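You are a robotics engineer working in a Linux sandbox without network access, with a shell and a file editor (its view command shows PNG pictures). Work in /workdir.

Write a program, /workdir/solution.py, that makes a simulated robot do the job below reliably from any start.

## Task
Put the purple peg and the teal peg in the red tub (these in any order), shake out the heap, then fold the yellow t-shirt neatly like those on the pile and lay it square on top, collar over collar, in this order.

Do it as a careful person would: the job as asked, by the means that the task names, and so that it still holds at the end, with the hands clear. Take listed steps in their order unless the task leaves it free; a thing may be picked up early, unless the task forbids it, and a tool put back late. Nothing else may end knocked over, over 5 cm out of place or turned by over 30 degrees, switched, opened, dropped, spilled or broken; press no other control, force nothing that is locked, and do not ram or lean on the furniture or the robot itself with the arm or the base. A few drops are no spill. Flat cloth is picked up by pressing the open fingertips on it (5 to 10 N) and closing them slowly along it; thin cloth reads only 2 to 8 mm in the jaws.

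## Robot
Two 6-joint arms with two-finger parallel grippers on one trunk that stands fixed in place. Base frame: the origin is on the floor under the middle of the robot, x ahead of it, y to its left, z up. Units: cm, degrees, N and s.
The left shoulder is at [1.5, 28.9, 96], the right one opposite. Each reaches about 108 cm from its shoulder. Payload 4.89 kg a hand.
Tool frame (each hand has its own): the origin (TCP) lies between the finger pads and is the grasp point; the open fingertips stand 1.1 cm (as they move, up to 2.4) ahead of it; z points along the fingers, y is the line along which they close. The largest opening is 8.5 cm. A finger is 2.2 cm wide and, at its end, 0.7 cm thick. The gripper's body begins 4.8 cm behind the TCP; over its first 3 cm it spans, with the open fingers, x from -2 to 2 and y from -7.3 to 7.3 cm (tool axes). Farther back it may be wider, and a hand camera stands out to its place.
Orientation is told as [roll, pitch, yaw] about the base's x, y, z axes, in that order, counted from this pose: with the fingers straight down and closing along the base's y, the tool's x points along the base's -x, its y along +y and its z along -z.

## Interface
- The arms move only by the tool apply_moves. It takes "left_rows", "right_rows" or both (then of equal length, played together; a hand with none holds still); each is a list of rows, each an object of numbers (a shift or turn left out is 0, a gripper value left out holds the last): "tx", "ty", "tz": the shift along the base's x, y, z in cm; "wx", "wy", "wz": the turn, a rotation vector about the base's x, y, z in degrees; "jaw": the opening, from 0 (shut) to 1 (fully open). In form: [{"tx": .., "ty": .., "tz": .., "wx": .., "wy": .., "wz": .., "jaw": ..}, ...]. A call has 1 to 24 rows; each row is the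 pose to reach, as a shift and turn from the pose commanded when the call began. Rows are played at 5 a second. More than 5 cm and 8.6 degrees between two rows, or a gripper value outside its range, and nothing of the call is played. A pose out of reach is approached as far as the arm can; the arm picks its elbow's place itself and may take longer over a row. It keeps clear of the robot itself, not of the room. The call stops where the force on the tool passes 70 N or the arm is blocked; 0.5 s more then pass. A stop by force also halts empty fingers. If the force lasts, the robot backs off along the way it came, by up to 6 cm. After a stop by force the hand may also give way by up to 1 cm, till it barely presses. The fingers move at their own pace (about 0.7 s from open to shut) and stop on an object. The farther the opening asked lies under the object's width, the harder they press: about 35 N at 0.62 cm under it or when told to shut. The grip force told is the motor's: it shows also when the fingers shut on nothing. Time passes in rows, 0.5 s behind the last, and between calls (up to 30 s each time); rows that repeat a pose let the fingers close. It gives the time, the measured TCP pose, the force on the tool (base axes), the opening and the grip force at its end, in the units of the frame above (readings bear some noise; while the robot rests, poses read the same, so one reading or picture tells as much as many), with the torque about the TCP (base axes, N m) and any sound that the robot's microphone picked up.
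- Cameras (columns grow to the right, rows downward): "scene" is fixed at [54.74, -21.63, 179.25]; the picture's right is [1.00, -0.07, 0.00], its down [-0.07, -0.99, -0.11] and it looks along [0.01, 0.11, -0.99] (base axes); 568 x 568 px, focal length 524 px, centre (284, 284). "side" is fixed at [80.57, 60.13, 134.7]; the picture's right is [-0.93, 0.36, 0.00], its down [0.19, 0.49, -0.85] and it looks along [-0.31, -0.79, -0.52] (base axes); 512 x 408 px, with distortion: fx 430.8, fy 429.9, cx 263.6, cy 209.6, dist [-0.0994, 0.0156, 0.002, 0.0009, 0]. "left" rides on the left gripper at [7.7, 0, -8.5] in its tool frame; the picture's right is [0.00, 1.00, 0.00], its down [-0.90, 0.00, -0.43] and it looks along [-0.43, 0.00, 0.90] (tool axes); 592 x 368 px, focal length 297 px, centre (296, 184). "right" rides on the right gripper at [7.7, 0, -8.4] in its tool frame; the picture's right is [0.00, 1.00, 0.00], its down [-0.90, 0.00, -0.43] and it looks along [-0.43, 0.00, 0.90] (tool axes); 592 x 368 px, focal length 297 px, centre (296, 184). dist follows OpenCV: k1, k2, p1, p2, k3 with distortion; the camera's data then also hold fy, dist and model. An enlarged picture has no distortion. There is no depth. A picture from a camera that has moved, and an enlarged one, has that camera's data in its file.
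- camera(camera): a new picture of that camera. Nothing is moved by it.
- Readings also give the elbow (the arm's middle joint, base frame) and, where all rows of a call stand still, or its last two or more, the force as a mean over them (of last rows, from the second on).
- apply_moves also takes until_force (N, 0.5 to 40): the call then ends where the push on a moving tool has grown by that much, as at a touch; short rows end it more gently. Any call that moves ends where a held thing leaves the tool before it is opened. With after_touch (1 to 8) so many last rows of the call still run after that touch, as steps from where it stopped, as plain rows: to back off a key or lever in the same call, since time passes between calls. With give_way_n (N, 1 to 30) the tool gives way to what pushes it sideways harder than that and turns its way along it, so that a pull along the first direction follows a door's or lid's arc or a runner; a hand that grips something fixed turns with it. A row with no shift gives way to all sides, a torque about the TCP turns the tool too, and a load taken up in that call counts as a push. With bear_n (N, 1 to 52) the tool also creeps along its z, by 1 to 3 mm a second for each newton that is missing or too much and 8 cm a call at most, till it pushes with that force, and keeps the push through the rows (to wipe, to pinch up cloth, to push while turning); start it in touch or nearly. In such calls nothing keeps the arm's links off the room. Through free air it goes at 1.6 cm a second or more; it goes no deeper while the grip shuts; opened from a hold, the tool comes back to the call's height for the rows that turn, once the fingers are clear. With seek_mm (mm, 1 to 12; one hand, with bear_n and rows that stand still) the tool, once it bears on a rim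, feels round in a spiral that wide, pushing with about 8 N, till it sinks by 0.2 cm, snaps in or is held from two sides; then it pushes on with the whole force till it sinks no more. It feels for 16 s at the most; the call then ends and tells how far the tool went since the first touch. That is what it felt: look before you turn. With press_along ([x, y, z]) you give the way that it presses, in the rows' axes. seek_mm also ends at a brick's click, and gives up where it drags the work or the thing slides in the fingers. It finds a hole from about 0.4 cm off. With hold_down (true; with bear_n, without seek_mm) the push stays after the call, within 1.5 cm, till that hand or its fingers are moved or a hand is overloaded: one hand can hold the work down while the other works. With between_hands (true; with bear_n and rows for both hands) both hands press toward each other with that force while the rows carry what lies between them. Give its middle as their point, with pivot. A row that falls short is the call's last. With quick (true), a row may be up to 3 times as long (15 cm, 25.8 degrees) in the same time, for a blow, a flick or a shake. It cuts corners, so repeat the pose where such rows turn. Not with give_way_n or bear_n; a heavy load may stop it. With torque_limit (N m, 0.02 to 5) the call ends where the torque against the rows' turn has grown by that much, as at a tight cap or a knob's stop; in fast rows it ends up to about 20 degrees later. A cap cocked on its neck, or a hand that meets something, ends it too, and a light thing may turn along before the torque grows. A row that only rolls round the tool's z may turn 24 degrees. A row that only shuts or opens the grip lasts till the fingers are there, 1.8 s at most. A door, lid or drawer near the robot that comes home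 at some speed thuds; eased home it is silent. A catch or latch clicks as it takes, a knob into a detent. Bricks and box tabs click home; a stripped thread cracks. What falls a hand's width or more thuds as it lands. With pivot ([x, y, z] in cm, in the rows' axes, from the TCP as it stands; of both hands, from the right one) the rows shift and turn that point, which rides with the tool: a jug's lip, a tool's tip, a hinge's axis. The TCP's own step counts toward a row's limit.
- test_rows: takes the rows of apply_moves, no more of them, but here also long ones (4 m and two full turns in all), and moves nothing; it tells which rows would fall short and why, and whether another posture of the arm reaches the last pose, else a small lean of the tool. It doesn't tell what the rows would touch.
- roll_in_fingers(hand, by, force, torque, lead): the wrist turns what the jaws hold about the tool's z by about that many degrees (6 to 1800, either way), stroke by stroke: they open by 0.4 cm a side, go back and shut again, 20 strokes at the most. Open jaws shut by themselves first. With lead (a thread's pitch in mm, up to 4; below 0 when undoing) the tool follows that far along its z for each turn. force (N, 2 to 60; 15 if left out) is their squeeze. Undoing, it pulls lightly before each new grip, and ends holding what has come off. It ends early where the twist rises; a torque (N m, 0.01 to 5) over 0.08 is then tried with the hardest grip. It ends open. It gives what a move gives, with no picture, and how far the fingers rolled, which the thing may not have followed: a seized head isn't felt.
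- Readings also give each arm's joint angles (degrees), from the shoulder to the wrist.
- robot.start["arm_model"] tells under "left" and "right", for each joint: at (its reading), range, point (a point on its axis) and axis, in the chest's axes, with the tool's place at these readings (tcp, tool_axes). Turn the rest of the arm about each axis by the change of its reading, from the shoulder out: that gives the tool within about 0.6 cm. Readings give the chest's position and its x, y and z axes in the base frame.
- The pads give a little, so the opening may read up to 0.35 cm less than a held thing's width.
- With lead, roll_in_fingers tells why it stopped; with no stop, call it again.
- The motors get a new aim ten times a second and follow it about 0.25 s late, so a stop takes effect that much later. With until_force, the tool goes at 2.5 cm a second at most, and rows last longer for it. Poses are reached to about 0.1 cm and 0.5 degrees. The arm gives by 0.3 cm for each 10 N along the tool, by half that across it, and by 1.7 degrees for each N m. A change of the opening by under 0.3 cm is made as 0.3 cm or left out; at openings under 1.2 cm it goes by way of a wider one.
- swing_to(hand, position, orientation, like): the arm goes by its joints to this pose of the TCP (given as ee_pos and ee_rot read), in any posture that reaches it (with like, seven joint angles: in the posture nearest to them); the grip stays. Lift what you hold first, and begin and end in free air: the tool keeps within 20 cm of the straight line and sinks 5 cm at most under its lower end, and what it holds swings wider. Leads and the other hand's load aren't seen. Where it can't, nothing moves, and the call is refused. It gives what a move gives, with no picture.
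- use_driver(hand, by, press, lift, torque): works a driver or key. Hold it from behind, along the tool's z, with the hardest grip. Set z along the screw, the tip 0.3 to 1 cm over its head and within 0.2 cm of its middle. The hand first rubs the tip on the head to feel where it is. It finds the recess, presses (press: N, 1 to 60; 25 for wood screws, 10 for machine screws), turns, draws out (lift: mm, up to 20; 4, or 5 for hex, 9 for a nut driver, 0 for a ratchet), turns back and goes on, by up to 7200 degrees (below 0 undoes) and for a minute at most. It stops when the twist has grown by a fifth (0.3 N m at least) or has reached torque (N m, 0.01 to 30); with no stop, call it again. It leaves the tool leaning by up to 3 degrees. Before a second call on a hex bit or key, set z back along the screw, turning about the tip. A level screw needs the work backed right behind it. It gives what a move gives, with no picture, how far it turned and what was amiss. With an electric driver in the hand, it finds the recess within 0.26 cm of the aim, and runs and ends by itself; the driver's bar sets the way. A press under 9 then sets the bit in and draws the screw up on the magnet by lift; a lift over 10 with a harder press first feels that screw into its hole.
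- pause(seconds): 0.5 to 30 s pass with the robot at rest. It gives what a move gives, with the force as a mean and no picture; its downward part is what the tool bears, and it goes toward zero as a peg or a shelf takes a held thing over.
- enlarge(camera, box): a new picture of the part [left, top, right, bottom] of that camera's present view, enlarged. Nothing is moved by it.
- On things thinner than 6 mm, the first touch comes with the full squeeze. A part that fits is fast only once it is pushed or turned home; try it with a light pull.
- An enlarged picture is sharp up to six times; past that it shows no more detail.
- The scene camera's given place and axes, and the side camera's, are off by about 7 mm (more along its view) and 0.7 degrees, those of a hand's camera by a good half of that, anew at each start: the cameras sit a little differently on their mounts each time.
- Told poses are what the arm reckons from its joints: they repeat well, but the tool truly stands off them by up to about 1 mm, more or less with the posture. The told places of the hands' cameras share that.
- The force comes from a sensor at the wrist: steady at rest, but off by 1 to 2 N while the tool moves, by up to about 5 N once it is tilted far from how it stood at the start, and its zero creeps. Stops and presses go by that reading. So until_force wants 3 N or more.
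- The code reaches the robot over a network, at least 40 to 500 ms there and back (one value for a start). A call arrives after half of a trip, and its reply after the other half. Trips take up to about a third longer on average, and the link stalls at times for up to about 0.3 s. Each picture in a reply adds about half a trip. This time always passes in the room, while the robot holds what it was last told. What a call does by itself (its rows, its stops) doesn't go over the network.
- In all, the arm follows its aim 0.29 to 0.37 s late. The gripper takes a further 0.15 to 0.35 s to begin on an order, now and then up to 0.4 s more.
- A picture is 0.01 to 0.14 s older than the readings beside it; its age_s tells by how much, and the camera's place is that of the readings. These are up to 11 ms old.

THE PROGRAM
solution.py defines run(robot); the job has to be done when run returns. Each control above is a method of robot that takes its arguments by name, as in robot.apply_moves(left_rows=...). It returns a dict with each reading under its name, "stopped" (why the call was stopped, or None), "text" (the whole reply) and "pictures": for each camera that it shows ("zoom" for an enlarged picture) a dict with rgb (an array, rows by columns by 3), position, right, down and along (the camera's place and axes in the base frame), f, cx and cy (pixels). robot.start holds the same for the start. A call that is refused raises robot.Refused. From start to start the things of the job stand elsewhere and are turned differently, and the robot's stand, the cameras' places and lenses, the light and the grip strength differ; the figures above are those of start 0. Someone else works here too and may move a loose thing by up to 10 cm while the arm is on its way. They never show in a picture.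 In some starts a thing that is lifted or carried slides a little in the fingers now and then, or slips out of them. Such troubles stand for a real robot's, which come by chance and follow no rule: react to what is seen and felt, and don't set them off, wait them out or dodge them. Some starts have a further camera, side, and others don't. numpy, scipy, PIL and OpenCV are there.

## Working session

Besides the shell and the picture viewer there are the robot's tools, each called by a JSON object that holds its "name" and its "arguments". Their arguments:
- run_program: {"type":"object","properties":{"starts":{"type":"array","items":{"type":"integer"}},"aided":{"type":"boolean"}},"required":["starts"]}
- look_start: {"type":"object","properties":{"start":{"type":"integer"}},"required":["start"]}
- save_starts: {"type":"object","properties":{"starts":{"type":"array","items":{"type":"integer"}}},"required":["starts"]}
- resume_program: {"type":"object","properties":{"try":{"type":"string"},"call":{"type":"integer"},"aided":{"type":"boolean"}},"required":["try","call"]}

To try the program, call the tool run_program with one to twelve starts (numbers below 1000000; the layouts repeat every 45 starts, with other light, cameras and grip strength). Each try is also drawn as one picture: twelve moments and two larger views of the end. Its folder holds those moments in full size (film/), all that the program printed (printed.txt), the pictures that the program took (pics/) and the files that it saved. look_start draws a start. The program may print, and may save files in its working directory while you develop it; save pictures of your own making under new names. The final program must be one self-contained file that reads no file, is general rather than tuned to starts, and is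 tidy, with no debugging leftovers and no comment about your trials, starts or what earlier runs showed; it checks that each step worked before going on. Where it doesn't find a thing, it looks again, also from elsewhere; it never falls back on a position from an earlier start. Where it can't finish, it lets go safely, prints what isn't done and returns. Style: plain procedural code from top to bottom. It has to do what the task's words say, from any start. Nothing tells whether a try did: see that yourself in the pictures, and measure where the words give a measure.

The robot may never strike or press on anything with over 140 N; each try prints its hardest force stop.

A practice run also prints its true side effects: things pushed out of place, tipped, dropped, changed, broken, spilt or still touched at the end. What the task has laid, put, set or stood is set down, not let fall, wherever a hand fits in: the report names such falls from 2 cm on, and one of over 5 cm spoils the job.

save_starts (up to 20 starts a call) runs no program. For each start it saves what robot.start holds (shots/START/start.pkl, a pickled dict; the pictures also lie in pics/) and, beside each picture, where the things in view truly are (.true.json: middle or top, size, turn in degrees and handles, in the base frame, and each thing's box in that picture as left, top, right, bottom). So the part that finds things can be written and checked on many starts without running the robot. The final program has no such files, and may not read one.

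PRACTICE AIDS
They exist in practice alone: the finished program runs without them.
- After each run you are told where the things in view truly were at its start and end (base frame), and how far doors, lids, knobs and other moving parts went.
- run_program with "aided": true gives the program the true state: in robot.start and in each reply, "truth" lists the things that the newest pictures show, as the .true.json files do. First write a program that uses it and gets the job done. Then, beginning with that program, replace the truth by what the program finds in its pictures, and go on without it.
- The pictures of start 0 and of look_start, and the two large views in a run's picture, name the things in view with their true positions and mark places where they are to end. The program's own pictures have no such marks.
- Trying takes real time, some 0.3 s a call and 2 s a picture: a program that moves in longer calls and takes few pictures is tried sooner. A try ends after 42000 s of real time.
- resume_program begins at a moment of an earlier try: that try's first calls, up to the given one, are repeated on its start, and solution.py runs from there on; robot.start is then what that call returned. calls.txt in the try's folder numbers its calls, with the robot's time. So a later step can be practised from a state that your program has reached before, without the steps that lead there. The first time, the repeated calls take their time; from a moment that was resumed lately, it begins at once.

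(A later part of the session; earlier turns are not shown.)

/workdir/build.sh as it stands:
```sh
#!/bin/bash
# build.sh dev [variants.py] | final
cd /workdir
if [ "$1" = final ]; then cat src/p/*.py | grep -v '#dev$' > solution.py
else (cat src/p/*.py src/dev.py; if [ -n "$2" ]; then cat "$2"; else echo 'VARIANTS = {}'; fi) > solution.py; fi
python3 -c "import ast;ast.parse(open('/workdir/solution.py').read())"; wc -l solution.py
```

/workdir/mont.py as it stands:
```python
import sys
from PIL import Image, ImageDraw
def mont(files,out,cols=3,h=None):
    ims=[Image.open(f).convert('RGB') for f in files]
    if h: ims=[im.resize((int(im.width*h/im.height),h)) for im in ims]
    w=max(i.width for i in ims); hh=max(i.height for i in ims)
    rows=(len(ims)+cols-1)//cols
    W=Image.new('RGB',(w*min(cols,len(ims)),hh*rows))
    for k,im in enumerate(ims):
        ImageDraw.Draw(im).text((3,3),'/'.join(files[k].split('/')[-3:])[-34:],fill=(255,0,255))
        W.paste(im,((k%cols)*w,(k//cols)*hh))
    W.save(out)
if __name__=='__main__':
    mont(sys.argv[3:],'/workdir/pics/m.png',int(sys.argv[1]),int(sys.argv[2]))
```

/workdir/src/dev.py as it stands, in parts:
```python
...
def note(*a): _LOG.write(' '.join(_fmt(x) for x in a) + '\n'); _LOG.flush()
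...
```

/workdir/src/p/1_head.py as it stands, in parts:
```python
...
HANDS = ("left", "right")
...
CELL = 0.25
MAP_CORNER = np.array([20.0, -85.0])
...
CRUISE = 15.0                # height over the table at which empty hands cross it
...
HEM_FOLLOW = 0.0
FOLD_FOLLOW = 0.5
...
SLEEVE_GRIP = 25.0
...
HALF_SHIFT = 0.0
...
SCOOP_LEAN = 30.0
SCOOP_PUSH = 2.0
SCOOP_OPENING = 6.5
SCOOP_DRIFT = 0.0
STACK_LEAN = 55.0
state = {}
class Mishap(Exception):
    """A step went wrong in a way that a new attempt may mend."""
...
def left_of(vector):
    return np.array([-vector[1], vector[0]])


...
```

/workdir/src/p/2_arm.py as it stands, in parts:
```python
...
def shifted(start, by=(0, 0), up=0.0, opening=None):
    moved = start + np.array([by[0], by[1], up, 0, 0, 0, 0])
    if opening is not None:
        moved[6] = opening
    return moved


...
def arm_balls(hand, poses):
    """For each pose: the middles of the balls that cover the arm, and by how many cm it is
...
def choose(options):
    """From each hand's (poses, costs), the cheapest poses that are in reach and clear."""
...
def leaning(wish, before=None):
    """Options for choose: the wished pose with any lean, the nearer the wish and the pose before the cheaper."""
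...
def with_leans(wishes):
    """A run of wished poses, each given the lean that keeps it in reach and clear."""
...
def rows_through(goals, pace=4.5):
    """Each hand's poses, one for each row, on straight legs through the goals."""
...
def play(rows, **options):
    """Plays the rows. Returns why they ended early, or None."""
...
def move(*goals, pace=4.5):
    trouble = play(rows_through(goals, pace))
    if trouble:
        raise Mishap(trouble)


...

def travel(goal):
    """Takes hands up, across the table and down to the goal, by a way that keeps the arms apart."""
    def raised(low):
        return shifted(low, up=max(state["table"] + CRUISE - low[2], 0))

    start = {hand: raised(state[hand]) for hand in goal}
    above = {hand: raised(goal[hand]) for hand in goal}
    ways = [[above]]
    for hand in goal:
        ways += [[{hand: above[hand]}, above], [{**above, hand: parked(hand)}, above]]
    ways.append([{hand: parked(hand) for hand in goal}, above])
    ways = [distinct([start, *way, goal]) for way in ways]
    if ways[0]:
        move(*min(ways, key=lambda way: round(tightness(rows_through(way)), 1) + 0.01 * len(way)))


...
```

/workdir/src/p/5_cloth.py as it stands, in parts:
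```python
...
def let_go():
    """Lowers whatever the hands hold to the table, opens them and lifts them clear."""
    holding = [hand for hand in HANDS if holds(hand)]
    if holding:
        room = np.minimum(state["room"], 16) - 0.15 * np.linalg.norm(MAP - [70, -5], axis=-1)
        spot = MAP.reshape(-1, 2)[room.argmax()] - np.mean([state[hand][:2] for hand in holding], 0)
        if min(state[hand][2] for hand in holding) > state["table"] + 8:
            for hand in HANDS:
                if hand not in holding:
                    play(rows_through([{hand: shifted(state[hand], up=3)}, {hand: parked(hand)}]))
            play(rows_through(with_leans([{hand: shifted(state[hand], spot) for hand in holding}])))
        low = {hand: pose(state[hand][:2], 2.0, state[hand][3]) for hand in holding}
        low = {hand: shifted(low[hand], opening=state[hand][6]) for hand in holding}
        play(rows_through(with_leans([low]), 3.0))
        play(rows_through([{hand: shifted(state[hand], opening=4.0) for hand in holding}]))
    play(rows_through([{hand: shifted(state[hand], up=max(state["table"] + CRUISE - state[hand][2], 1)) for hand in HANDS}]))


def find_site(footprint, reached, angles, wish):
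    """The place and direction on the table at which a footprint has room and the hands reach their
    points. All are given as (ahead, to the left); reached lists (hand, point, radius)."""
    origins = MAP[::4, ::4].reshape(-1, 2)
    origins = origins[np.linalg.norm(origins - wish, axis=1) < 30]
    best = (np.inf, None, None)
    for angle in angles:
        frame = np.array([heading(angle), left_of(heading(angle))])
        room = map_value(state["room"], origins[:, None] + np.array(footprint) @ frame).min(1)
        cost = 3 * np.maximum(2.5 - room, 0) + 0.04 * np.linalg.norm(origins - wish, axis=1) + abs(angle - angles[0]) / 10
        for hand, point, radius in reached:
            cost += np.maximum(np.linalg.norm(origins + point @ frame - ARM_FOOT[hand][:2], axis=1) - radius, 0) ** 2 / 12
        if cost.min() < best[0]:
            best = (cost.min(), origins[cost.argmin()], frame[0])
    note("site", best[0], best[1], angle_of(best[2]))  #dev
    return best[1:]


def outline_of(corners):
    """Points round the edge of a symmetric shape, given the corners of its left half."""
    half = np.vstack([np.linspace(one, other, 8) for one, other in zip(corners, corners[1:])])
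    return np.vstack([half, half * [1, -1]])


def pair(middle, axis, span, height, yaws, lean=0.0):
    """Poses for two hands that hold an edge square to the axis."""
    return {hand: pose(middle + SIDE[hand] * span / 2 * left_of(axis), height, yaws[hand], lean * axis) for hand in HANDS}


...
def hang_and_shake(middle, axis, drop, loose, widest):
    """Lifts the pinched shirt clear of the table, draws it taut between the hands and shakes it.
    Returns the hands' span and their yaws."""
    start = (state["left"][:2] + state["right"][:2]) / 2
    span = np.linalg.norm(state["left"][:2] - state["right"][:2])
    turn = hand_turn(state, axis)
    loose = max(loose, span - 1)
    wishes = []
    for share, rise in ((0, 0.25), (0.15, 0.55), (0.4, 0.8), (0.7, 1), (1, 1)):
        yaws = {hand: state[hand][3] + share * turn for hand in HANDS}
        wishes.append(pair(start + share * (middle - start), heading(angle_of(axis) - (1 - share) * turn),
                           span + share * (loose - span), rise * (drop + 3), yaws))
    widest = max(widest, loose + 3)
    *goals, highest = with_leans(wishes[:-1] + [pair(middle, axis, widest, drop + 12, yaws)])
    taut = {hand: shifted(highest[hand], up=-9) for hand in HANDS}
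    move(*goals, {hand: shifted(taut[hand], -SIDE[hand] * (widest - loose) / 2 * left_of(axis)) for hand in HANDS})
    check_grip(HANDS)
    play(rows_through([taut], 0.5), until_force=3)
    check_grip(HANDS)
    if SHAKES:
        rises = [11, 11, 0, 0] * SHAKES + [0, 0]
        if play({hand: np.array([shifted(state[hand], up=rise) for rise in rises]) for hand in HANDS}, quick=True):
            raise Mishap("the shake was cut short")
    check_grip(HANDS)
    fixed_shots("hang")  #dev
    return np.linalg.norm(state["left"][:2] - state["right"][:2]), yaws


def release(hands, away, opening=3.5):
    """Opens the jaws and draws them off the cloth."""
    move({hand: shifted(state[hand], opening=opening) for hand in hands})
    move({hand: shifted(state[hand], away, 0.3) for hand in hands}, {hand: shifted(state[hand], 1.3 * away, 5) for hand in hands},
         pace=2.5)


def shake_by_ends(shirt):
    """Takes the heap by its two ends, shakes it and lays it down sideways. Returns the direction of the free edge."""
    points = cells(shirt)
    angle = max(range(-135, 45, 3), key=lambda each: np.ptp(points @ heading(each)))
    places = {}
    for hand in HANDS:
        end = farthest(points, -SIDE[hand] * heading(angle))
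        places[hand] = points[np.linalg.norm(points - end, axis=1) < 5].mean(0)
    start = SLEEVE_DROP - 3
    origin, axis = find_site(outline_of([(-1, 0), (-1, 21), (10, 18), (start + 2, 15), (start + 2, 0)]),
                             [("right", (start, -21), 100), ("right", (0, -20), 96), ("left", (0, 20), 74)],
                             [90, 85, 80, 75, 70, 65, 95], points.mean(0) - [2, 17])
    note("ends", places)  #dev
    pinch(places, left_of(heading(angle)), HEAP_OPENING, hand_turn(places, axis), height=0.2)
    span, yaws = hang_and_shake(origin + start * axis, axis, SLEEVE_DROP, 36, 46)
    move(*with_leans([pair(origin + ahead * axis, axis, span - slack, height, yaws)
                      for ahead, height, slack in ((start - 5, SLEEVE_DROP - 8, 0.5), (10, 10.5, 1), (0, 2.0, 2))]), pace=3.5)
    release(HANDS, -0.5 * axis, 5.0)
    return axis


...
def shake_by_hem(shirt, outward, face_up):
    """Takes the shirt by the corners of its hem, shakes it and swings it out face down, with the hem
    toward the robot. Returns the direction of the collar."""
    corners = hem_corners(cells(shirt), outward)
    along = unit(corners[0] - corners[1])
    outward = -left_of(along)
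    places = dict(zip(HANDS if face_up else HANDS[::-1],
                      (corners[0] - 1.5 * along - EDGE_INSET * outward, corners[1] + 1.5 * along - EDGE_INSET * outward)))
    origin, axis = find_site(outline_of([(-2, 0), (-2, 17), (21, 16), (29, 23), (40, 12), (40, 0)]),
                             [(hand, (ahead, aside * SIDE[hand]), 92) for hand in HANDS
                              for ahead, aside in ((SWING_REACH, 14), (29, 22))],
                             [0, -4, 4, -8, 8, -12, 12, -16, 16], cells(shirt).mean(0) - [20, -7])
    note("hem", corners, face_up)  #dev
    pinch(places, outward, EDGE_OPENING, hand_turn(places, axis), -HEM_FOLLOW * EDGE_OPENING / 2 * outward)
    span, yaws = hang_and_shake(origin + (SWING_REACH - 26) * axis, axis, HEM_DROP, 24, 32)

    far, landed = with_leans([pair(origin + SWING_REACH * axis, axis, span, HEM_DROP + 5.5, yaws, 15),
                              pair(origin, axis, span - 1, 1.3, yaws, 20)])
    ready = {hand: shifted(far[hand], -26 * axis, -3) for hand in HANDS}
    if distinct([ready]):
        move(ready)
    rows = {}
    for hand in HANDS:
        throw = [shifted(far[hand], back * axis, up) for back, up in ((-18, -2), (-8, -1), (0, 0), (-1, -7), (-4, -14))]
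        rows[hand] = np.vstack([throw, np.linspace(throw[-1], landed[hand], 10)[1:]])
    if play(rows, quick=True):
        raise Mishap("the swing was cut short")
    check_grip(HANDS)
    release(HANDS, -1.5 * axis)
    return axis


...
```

```bash
cd /workdir/src/p && python3 - <<'E'
s=open('2_arm.py').read()
s=s.replace('''    def raised(low):
        return shifted(low, up=max(state["table"] + CRUISE - low[2], 0))

    start = {hand: raised(state[hand]) for hand in goal}
    above = {hand: raised(goal[hand]) for hand in goal}
''','''    start, above = raised({hand: state[hand] for hand in goal}), raised(goal)
''').replace('''def travel(goal):''','''def raised(poses):
    """The poses lifted to the height at which hands cross the table."""
    return choose({hand: leaning(shifted(low, up=max(state["table"] + CRUISE - low[2], 0))) for hand, low in poses.items()})


def travel(goal):''')
open('2_arm.py','w').write(s)
s=open('5_cloth.py').read()
s=s.replace('''    move({hand: shifted(state[hand], opening=opening) for hand in hands})
    move({hand: shifted(state[hand], away, 0.3) for hand in hands}, {hand: shifted(state[hand], 1.3 * away, 5) for hand in hands},
         pace=2.5)
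''','''    move({hand: shifted(state[hand], opening=opening) for hand in hands})
    move(*with_leans([{hand: shifted(state[hand], share * away, up) for hand in hands} for share, up in ((1, 0.3), (1.3, 5))]),
         pace=2.5)
''').replace('''    play(rows_through([{hand: shifted(state[hand], up=max(state["table"] + CRUISE - state[hand][2], 1)) for hand in HANDS}]))
''','''    play(rows_through([raised({hand: state[hand] for hand in HANDS})]))
''')
open('5_cloth.py','w').write(s)
E
cd /workdir; ./build.sh dev; python3 mock.py $(seq 0 19); grep -h TIGHT /tmp/mk/x_start*/log.txt | cut -c1-200 | head -20; awk '/^  \./{print $2,$3,$4=="clk"?$5:$6}' /tmp/mk/x_start7/log.txt | tr '\n' ';' | cut -c1-3500
```

```text
1120 solution.py
start 0 sim 210 cpu 3.6 stage 6 {('travel', 1): [1.2, 0.0, 0.0], ('shake_by_hem', 1): [0.0, 3.1, 3.2]}
start 1 sim 193 cpu 3.2 stage 6 {('shake_by_hem', 1): [0.0, 5.8, 4.8], ('travel', 4): [2.5, 0.0, 0.0]}
start 2 sim 191 cpu 3.3 stage 6 {('shake_by_hem', 1): [0.0, 4.4, 5.3]}
start 3 sim 201 cpu 3.6 stage 6 {('travel', 1): [0.0, 0.0, 1.2], ('pinch', 1): [0.0, 0.0, 1.2], ('shake_by_hem', 1): [0.0, 6.6, 0.3]}
start 4 sim 201 cpu 3.4 stage 6 {('shake_by_hem', 1): [0.0, 6.3, 0.0]}
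start 5 sim 197 cpu 3.5 stage 6 {('shake_by_hem', 1): [0.0, 6.5, 1.9]}
start 6 sim 200 cpu 3.5 stage 6 {('shake_by_hem', 1): [0.0, 3.5, 4.3]}
start 7 sim 195 cpu 3.4 stage 6 {('shake_by_hem', 1): [0.0, 3.1, 0.0]}
start 8 sim 205 cpu 3.6 stage 6 {('shake_by_hem', 1): [0.0, 5.7, 0.0]}
start 9 sim 197 cpu 3.4 stage 6 {('shake_by_hem', 1): [0.0, 5.0, 0.0]}
Not done: shake out the heap, fold the t-shirt, lay it on the pile (the shirt lies face up).
start 10 sim 114 cpu 2.4 stage 2 {('shake_by_ends', 0): [0.0, 0.0, 5.0], ('shake_by_hem', 1): [0.0, 0.0, 2.6]}
start 11 sim 196 cpu 3.7 stage 6 {('shake_by_hem', 1): [0.0, 3.9, 4.8]}
start 12 sim 200 cpu 3.5 stage 6 {('shake_by_hem', 1): [0.0, 6.6, 0.3]}
start 13 sim 188 cpu 3.3 stage 6 {('shake_by_hem', 1): [0.0, 3.6, 1.1]}
start 14 sim 197 cpu 3.4 stage 6 {('shake_by_hem', 1): [0.0, 1.2, 0.0]}
start 15 sim 196 cpu 3.3 stage 6 {('run', 0): [0.0, 0.0, 2.4], ('shake_by_hem', 1): [0.0, 3.7, 0.0]}
start 16 sim 196 cpu 3.0 stage 6 {('travel', 1): [3.9, 0.0, 0.0], ('pinch', 1): [3.9, 0.0, 0.0], ('hang_and_shake', 1): [3.6, 0.0, 0.0], ('shake_by_hem', 1): [0.0, 3.5, 1.0]}
start 17 sim 198 cpu 3.3 stage 6 {('shake_by_hem', 1): [0.0, 3.1, 0.0]}
start 18 sim 193 cpu 3.2 stage 6 {('shake_by_hem', 1): [0.0, 3.9, 4.5]}
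start 19 sim 201 cpu 3.3 stage 6 {('shake_by_hem', 1): [0.0, 6.2, 0.0]}
  TIGHT pinch<shake_by_hem overlap 0 strain [0.3458 0.55] [94.2 -8.5 74.5 -5.4 27.9 -2.6  4.2] [71.3  2.4 74.6 -5.4 31.9 -3.   4.2]
  TIGHT hang_and_shake<shake_by_ends overlap 0 strain [0 9.335] [ 68.7  16.4 114.  -41.3   0.    0.    0. ] [110.4  -3.1 114.  -21.3  70.   25.    0. ]
  TIGHT hang_and_shake<shake_by_ends overlap 0 strain [0 1.333] [ 63.7  21.4 114.  -41.3   0.    0.    0. ] [105.4   1.9 114.  -21.3  65.   35.    0. ]
  TIGHT pinch<shake_by_hem overlap 3.677 strain [0 0] [ 93.1  -9.8  74.7 -45.2  28.2 -28.4   4.2] [ 69.2   1.8  74.8 -45.2 -31.   31.2   4.2]
  TIGHT pinch<shake_by_hem overlap 0 strain [0 1.004] [ 96.1 -10.9  74.7 -45.4  28.1 -28.5   4.2] [73.3  0.4 74.8 -5.4 43.8 -4.2  4.2]
travel<survey n7 2.1;travel<survey n12 5.8;survey<run n5 7.1;travel<look n11 10;travel<look n4 12.1;travel<home_in n11 15.6;put_peg_in_tub<put_pegs_in_tub n2 17;put_peg_in_tub<put_pegs_in_tub n3 18.3;put_peg_in_tub<put_pegs_in_tub n1 19.2;put_peg_in_tub<put_pegs_in_tub n2 20.3;travel<home_in n9 22.8;put_peg_in_tub<put_pegs_in_tub n4 24.6;put_peg_in_tub<put_pegs_in_tub n4 26.1;put_peg_in_tub<put_pegs_in_tub n1 27;put_peg_in_tub<put_pegs_in_tub n5 28.7;travel<home_in n11 31.9;put_peg_in_tub<put_pegs_in_tub n2 33.3;put_peg_in_tub<put_pegs_in_tub n3 34.6;put_peg_in_tub<put_pegs_in_tub n1 35.5;put_peg_in_tub<put_pegs_in_tub n2 36.6;travel<home_in n12 39.7;put_peg_in_tub<put_pegs_in_tub n4 41.5;put_peg_in_tub<put_pegs_in_tub n4 43;put_peg_in_tub<put_pegs_in_tub n1 43.9;put_peg_in_tub<put_pegs_in_tub n5 45.6;travel<look n10 48.6;travel<pile_pictures n11 52.1;travel<pile_pictures n11 55.3;travel<look n12 58.7;travel<look n2 60.4;travel<pinch n13 64.3;pinch<shake_by_ends n3 65.6;pinch<shake_by_ends n1 66.5;hang_and_shake<shake_by_ends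 n13 70.4;hang_and_shake<shake_by_ends n10 71.9;hang_and_shake<shake_by_ends n10 74.6;shake_by_ends<spread_shirt n12 78.3;release<shake_by_ends n1 79.2;release<shake_by_ends n3 80.5;travel<look n13 83.8;travel<pinch n13 87.7;pinch<shake_by_hem n3 89;pinch<shake_by_hem n1 89.9;hang_and_shake<shake_by_hem n18 94.8;hang_and_shake<shake_by_hem n8 96.3;hang_and_shake<shake_by_hem n10 99;shake_by_hem<spread_shirt n4 101.1;shake_by_hem<spread_shirt n14 104.6;release<shake_by_hem n1 105.5;release<shake_by_hem n3 106.8;travel<look n18 111.1;travel<pinch n13 115;pinch<fold_over n3 116.3;pinch<fold_over n1 117.2;fold_over<fold_side n12 120.9;release<fold_over n1 122.4;release<fold_over n4 123.9;travel<look n12 127;travel<pinch n13 130.9;pinch<fold_over n3 132.2;pinch<fold_over n1 133.1;fold_over<fold_side n13 137;release<fold_over n1 138.5;release<fold_over n4 140;travel<look n20 144.7;travel<pinch n11 148.2;pinch<fold_over n3 149.5;pinch<fold_over n1 150.4;fold_over<fold_shirt n16 154.9;release<fold_over n1 156.4;release<fold_over n4 157.9;travel<look n10 160.6;travel<lift_folded n13 164.5;lift_folded<stack_shirt n3 165.8;lift_folded<stack_shirt n4 167.3;lift_folded<stack_shirt n7 169.4;lift_folded<stack_shirt n1 170.3;lift_folded<stack_shirt n12 173.7;lay_on_pile<stack_shirt n23 179.9;lay_on_pile<stack_shirt n19 185.3;lay_on_pile<stack_shirt n1 187.1;lay_on_pile<stack_shirt n9 189.6;travel<pile_pictures n8 191.9;travel<pile_pictures n11 195.1;
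```

```bash
cd /workdir/src/p && python3 - <<'E'
s=open('5_cloth.py').read()
s=s.replace('''    origin, axis = find_site(outline_of([(-1, 0), (-1, 21), (10, 18), (start + 2, 15), (start + 2, 0)]),
                             [("right", (start, -21), 100), ("right", (0, -20), 96), ("left", (0, 20), 74)],
                             [90, 85, 80, 75, 70, 65, 95], points.mean(0) - [2, 17])''','''    origin, axis = find_site(outline_of([(3, 0), (3, 9), (10, 14), (start - 1, 14), (start - 1, 0)]),
                             [("right", (start, -21), 98), ("right", (0, -20), 96), ("left", (0, 20), 76)],
                             [90, 86, 82, 94], points.mean(0) - [2, 19])''').replace("SLEEVE_DROP, 36, 46)","SLEEVE_DROP, 35, 44)")
s=s.replace('''    if play(rows, quick=True):
        raise Mishap("the swing''','''    note("swing", far, landed, [arm_balls(hand, rows[hand])[1] for hand in HANDS])  #dev
    if play(rows, quick=True):
        raise Mishap("the swing''')
open('5_cloth.py','w').write(s)
E
cd /workdir; ./build.sh dev; python3 mock.py 1 3 10 16 11 15; grep -hE '^(swing|site|TIGHT)' /tmp/mk/x_start{1,3,10,16}/log.txt | cut -c1-400
```

```text
1121 solution.py
start 1 sim 193 cpu 2.9 stage 6 {('shake_by_hem', 1): [0.0, 5.9, 4.8], ('travel', 4): [2.5, 0.0, 0.0]}
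start 3 sim 201 cpu 3.1 stage 6 {('shake_by_hem', 1): [0.0, 6.6, 0.4]}
Not done: shake out the heap, fold the t-shirt, lay it on the pile (the shirt lies face up).
start 10 sim 115 cpu 2.2 stage 2 {('pinch', 1): [0.0, 0.0, 1.1], ('shake_by_hem', 1): [0.0, 0.0, 2.8]}
start 16 sim 196 cpu 2.9 stage 6 {('shake_by_hem', 1): [0.0, 5.1, 1.0]}
start 11 sim 196 cpu 3.2 stage 6 {('shake_by_hem', 1): [0.0, 3.9, 4.9]}
start 15 sim 196 cpu 2.9 stage 6 {('run', 0): [0.0, 0.0, 2.4], ('shake_by_hem', 1): [0.0, 3.6, 0.0]}
site 0.3463 [ 72. -19.] 90
site 2.109 [62. -8.] 8
swing {left:[ 93.7  10.7 119.  -82.   29.9 -12.9   0. ] right:[ 97.6 -17.2 119.  -82.   34.9   7.1   0. ]} {left:[ 60.1   5.5  75.3 -82.   24.8  -2.2   0. ] right:[ 63.9 -21.5  75.3 -82.   24.8   2.8   0. ]} [[0. 0. 0. 0. 0. 0. 0. 0. 0. 0. 0. 0. 0. 0.] [0. 0. 0. 0. 0. 0. 0. 0. 0. 0. 0. 0. 0. 0.]]
site 2.106 [ 73. -24.] 82
site 7.795 [ 64. -11.] 8
swing {left:[ 95.7   7.7 119.   98.   39.9  -2.9   0. ] right:[ 99.6 -20.2 119.   98.   34.9  17.1   0. ]} {left:[62.1  2.5 75.3 98.  29.8  2.8  0. ] right:[ 65.9 -24.5  75.3  98.   24.8   7.8   0. ]} [[0. 0. 0. 0. 0. 0. 0. 0. 0. 0. 0. 0. 0. 0.] [0. 0. 0. 0. 0. 0. 0. 0. 0. 0. 0. 0. 0. 0.]]
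site 2.569 [61. -5.] 86
site 16.1 [56.  8.] 0
swing {left:[ 90.   22.1 119.  -90.   20.   -5.    0. ] right:[  90.    -6.1  119.  -100.    30.     5.     0. ]} {left:[ 56.   21.6  75.3 -90.   20.    0.    0. ] right:[  56.    -5.6   75.3 -100.    25.     0.     0. ]} [[0. 0. 0. 0. 0. 0. 0. 0. 0. 0. 0. 0. 0. 0.] [0. 0. 0. 0. 0. 0. 0. 0. 0. 0. 0. 0. 0. 0.]]
site 1.145 [ 72. -23.] 86
site 3.566 [ 62. -15.] 8
swing {left:[ 93.7   3.6 119.   98.2  34.9 -12.9   0. ] right:[ 97.6 -24.2 119.  108.2  34.9   2.1   0. ]} {left:[60.1 -1.6 75.3 98.2 24.8 -2.2  0. ] right:[ 63.9 -28.4  75.3 108.2  24.8   2.8   0. ]} [[0. 0. 0. 0. 0. 0. 0. 0. 0. 0. 0. 0. 0. 0.] [0. 0. 0. 0. 0. 0. 0. 0. 0. 0. 0. 0. 0. 0.]]
```

```bash
cd /workdir; sed -i 's/pair(middle, axis, widest, drop + 12, yaws)/pair(middle, axis, widest, drop + 14, yaws)/; s/shifted(highest\[hand\], up=-9)/shifted(highest[hand], up=-11)/' src/p/5_cloth.py
cat >> src/dev.py <<'E'
_find_site = find_site
def find_site(footprint, reached, angles, wish):
    o, a = _find_site(footprint, reached, angles, wish); _D['n'] += 1
    im = np.dstack([np.clip(state['room'] * 20 + 128, 0, 255).astype('u1')] * 3); im[state['room'] < 0, 2] = 0
    for h, d in state['obstacles']: im[abs(d) < 0.3] = (255, 0, 255)
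    for p in o + np.array(footprint) @ np.array([a, left_of(a)]): cv2.circle(im, tuple(int(v) for v in ((p - MAP_CORNER) / CELL)[::-1]), 2, (0, 0, 255), -1)
    cv2.imwrite('%02d_site.png' % _D['n'], np.rot90(im)); return o, a
E
./build.sh dev; python3 mock.py 1 3 10 16; python3 mont.py 4 420 /tmp/mk/x_start{1,3,10,16}/*site.png
```

```text
1128 solution.py
start 1 sim 193 cpu 2.8 stage 6 {('travel', 4): [2.5, 0.0, 0.0]}
start 3 sim 201 cpu 3.0 stage 6 {}
Not done: shake out the heap, fold the t-shirt, lay it on the pile (the shirt lies face up).
start 10 sim 115 cpu 2.1 stage 2 {('pinch', 1): [0.0, 0.0, 1.1]}
start 16 sim 196 cpu 2.9 stage 6 {('shake_by_hem', 1): [0.0, 1.3, 0.0]}
```

View /workdir/pics/m.png

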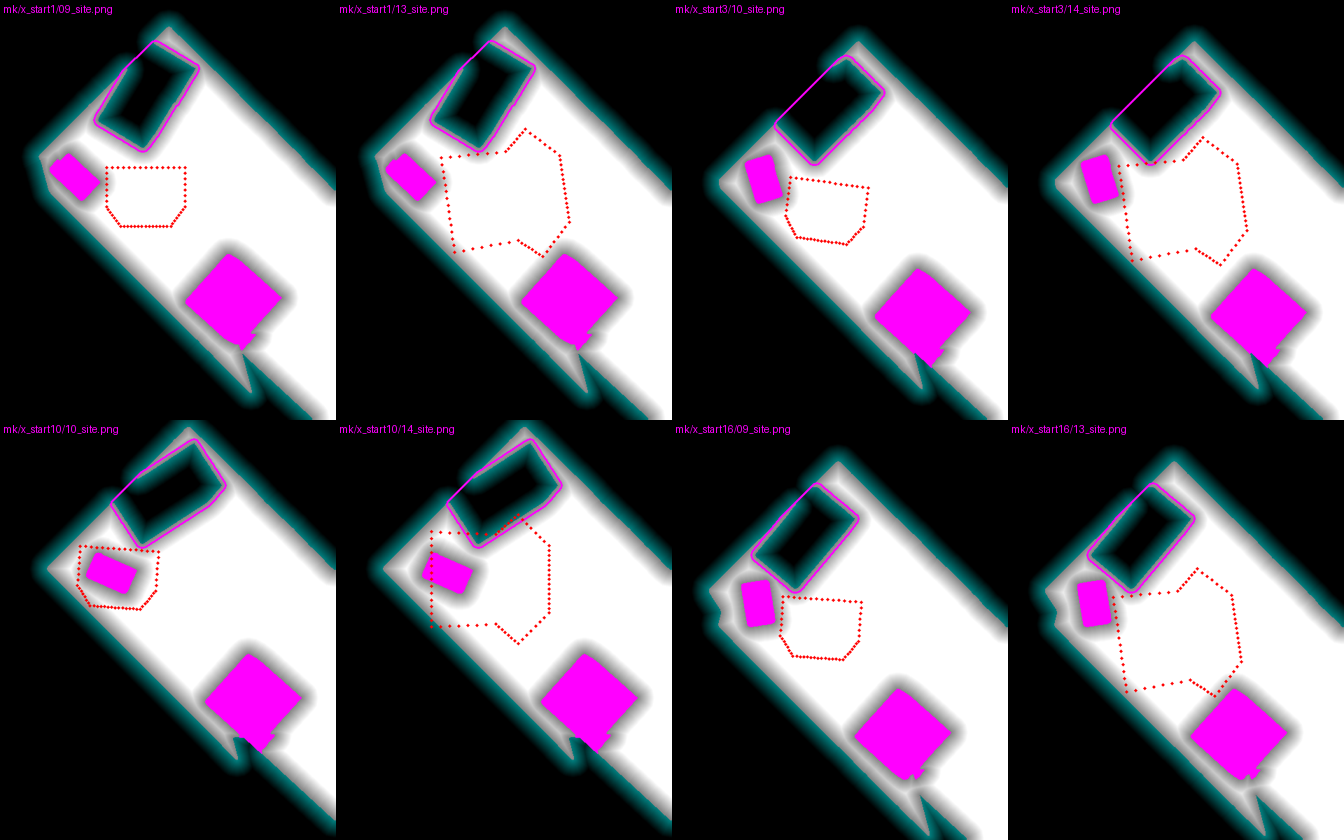

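```bash
cd /workdir/src/p && python3 - <<'E'
s=open('5_cloth.py').read()
a=s.index('def outline_of'); b=s.index('def pair(')
s=s[:a]+'''def covering(profile):
    """Points all over a symmetric shape, given as (ahead, half width) pairs."""
    stations, halves = np.transpose(profile)
    return np.array([(ahead, share * np.interp(ahead, stations, halves))
                     for ahead in np.linspace(stations[0], stations[-1], 15) for share in np.linspace(-1, 1, 9)])


'''+s[b:]
s=s.replace("outline_of([(3, 0), (3, 9), (10, 14), (start - 1, 14), (start - 1, 0)])","covering([(3, 9), (10, 14), (start - 1, 14)])")
s=s.replace("outline_of([(-2, 0), (-2, 17), (21, 16), (29, 23), (40, 12), (40, 0)])","covering([(-2, 16.5), (19, 15.5), (28, 22), (40, 10)])")
s=s.replace("np.array(footprint) @ frame).min(1)","footprint @ frame).min(1)")
s=s.replace("cost = 3 * np.maximum(2.5 - room, 0) +","cost = np.maximum(2.5 - room, 0) ** 2 +").replace("- radius, 0) ** 2 / 12","- radius, 0) ** 2 / 30")
open('5_cloth.py','w').write(s)
E
cd /workdir; ./build.sh dev; python3 mock.py $(seq 0 19);  grep -h TIGHT /tmp/mk/x_start*/log.txt | cut -c1-200 | head -20; python3 mont.py 6 300 /tmp/mk/x_start{1,3,10,11,15,4}/*site.png; grep -h 'stack goals' /tmp/mk/x_start*/log.txt | tr '\n' ' '
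```

```text
1129 solution.py
start 0 sim 205 cpu 3.2 stage 6 {}
start 1 sim 191 cpu 3.2 stage 6 {}
start 2 sim 189 cpu 3.2 stage 6 {}
start 3 sim 201 cpu 3.2 stage 6 {}
start 4 sim 201 cpu 3.3 stage 6 {('shake_by_hem', 1): [0.0, 2.0, 0.0]}
start 5 sim 199 cpu 3.4 stage 6 {}
start 6 sim 198 cpu 3.3 stage 6 {}
start 7 sim 195 cpu 3.3 stage 6 {('shake_by_hem', 1): [0.0, 1.2, 0.0]}
start 8 sim 205 cpu 3.5 stage 6 {('shake_by_hem', 1): [0.0, 1.4, 0.0]}
start 9 sim 197 cpu 3.3 stage 6 {('shake_by_hem', 1): [0.0, 1.4, 0.0]}
start 10 sim 196 cpu 3.4 stage 6 {}
start 11 sim 198 cpu 3.2 stage 6 {}
start 12 sim 200 cpu 3.1 stage 6 {('shake_by_hem', 1): [0.0, 1.5, 0.0], ('travel', 4): [1.9, 0.0, 0.0]}
start 13 sim 189 cpu 2.8 stage 6 {}
start 14 sim 196 cpu 3.1 stage 6 {}
start 15 sim 196 cpu 2.9 stage 6 {('run', 0): [0.0, 0.0, 2.4], ('shake_by_hem', 1): [0.0, 2.3, 0.0]}
start 16 sim 197 cpu 2.8 stage 6 {('shake_by_hem', 1): [0.0, 2.4, 0.0], ('travel', 4): [1.0, 0.0, 0.0]}
start 17 sim 198 cpu 3.1 stage 6 {('shake_by_hem', 1): [0.0, 1.2, 0.0]}
start 18 sim 193 cpu 3.1 stage 6 {('shake_by_hem', 1): [0.0, 2.2, 0.0]}
start 19 sim 199 cpu 3.3 stage 6 {('shake_by_hem', 1): [0.0, 1.4, 0.0]}
  TIGHT pinch<fold_over overlap 0 strain [0.3767 0] [90.5 13.3 74.1 23.6 -3.7 -1.6  4.2] [62.9  4.7 74.   3.6  0.   0.   4.2]
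stack goals [19.9 19.9 14.8 9.3 5 2.5] stack goals [19.9 19.9 14.8 9.2 5 2.5] stack goals [13 14 14.9 9.3 5 2.5] stack goals [13 14 14.9 9.3 5 2.5] stack goals [18 19 14.8 9.3 5 2.5] stack goals [19.9 19.9 14.8 9.2 5 2.5] stack goals [19.8 19.8 14.7 9.2 4.9 2.5] stack goals [19.8 19.8 14.7 9.2 4.9 2.5] stack goals [19.8 19.8 14.7 9.2 4.9 2.5] stack goals [19.8 19.8 14.7 9.2 4.9 2.5] stack goals [19.9 19.9 14.8 9.2 5 2.5] stack goals [19.9 19.9 14.8 9.3 5 2.5] stack goals [18.9 19.9 14.8 9.3 5 2.5] stack goals [12.9 13.9 14.8 9.3 5 2.5] stack goals [19.8 19.8 14.7 9.2 4.9 2.5] stack goals [18 19 14.8 9.3 5 2.5] stack goals [19.9 19.9 14.8 9.3 5 2.5] stack goals [19.8 19.8 14.7 9.2 4.9 2.5] stack goals [19.8 19.8 14.7 9.2 4.9 2.5] stack goals [19.9 19.9 14.8 9.2 5 2.5] 
```

View /workdir/pics/m.png

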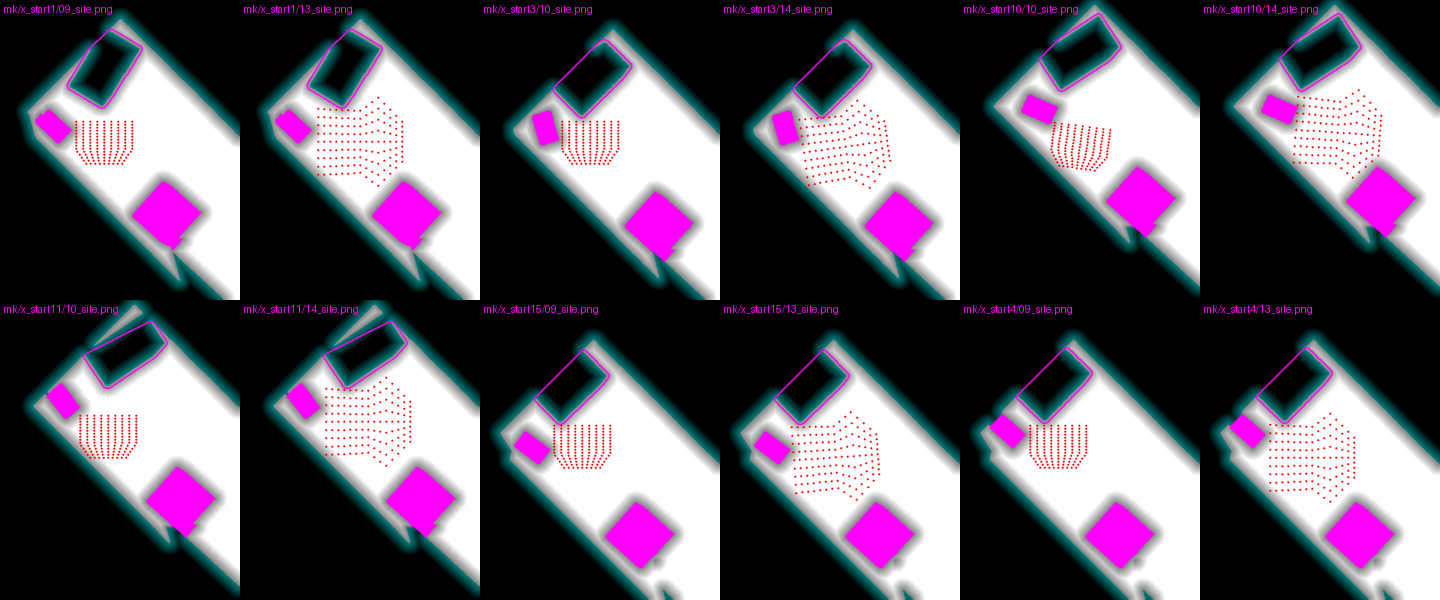

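```bash
cd /workdir; cat > src/v8.py <<'E'
_S = [dict(SCOOP_LEAN=10., SCOOP_PUSH=-1., SCOOP_OPENING=6., SCOOP_DRIFT=.3, HALF_SHIFT=1.5), dict(SCOOP_LEAN=30., SCOOP_PUSH=1.5, SCOOP_OPENING=6., SCOOP_DRIFT=.15),
      dict(SCOOP_LEAN=45., SCOOP_PUSH=2.5, SCOOP_OPENING=5.5, SCOOP_DRIFT=0.), dict(SCOOP_LEAN=60., SCOOP_PUSH=3., SCOOP_OPENING=5., SCOOP_DRIFT=0.)]
VARIANTS = {}
for _i, _n in enumerate([7, 14, 0, 16, 9, 4, 17, 19, 10, 3, 1, 8]):
    VARIANTS[_n] = dict(_S[_i % 4], FOLD_FOLLOW=(0., .5, 1.)[_i % 3], HEM_FOLLOW=(0., .6)[_i // 2 % 2], SLEEVE_GRIP=(25., 60.)[_i // 3 % 2],
                        FOLD_LEAN=(20., 5.)[_i // 6], STACK_LEAN=(45., 60., 60.)[_i % 3])
E
./build.sh dev src/v8.py; python3 mock.py 7 14 0 16
```

```text
1134 solution.py
start 7 sim 195 cpu 3.5 stage 6 {('shake_by_hem', 1): [0.0, 1.2, 0.0]}
start 14 sim 197 cpu 3.6 stage 6 {}
start 0 sim 206 cpu 3.7 stage 6 {}
start 16 sim 197 cpu 3.1 stage 6 {('shake_by_hem', 1): [0.0, 2.4, 0.0]}
```

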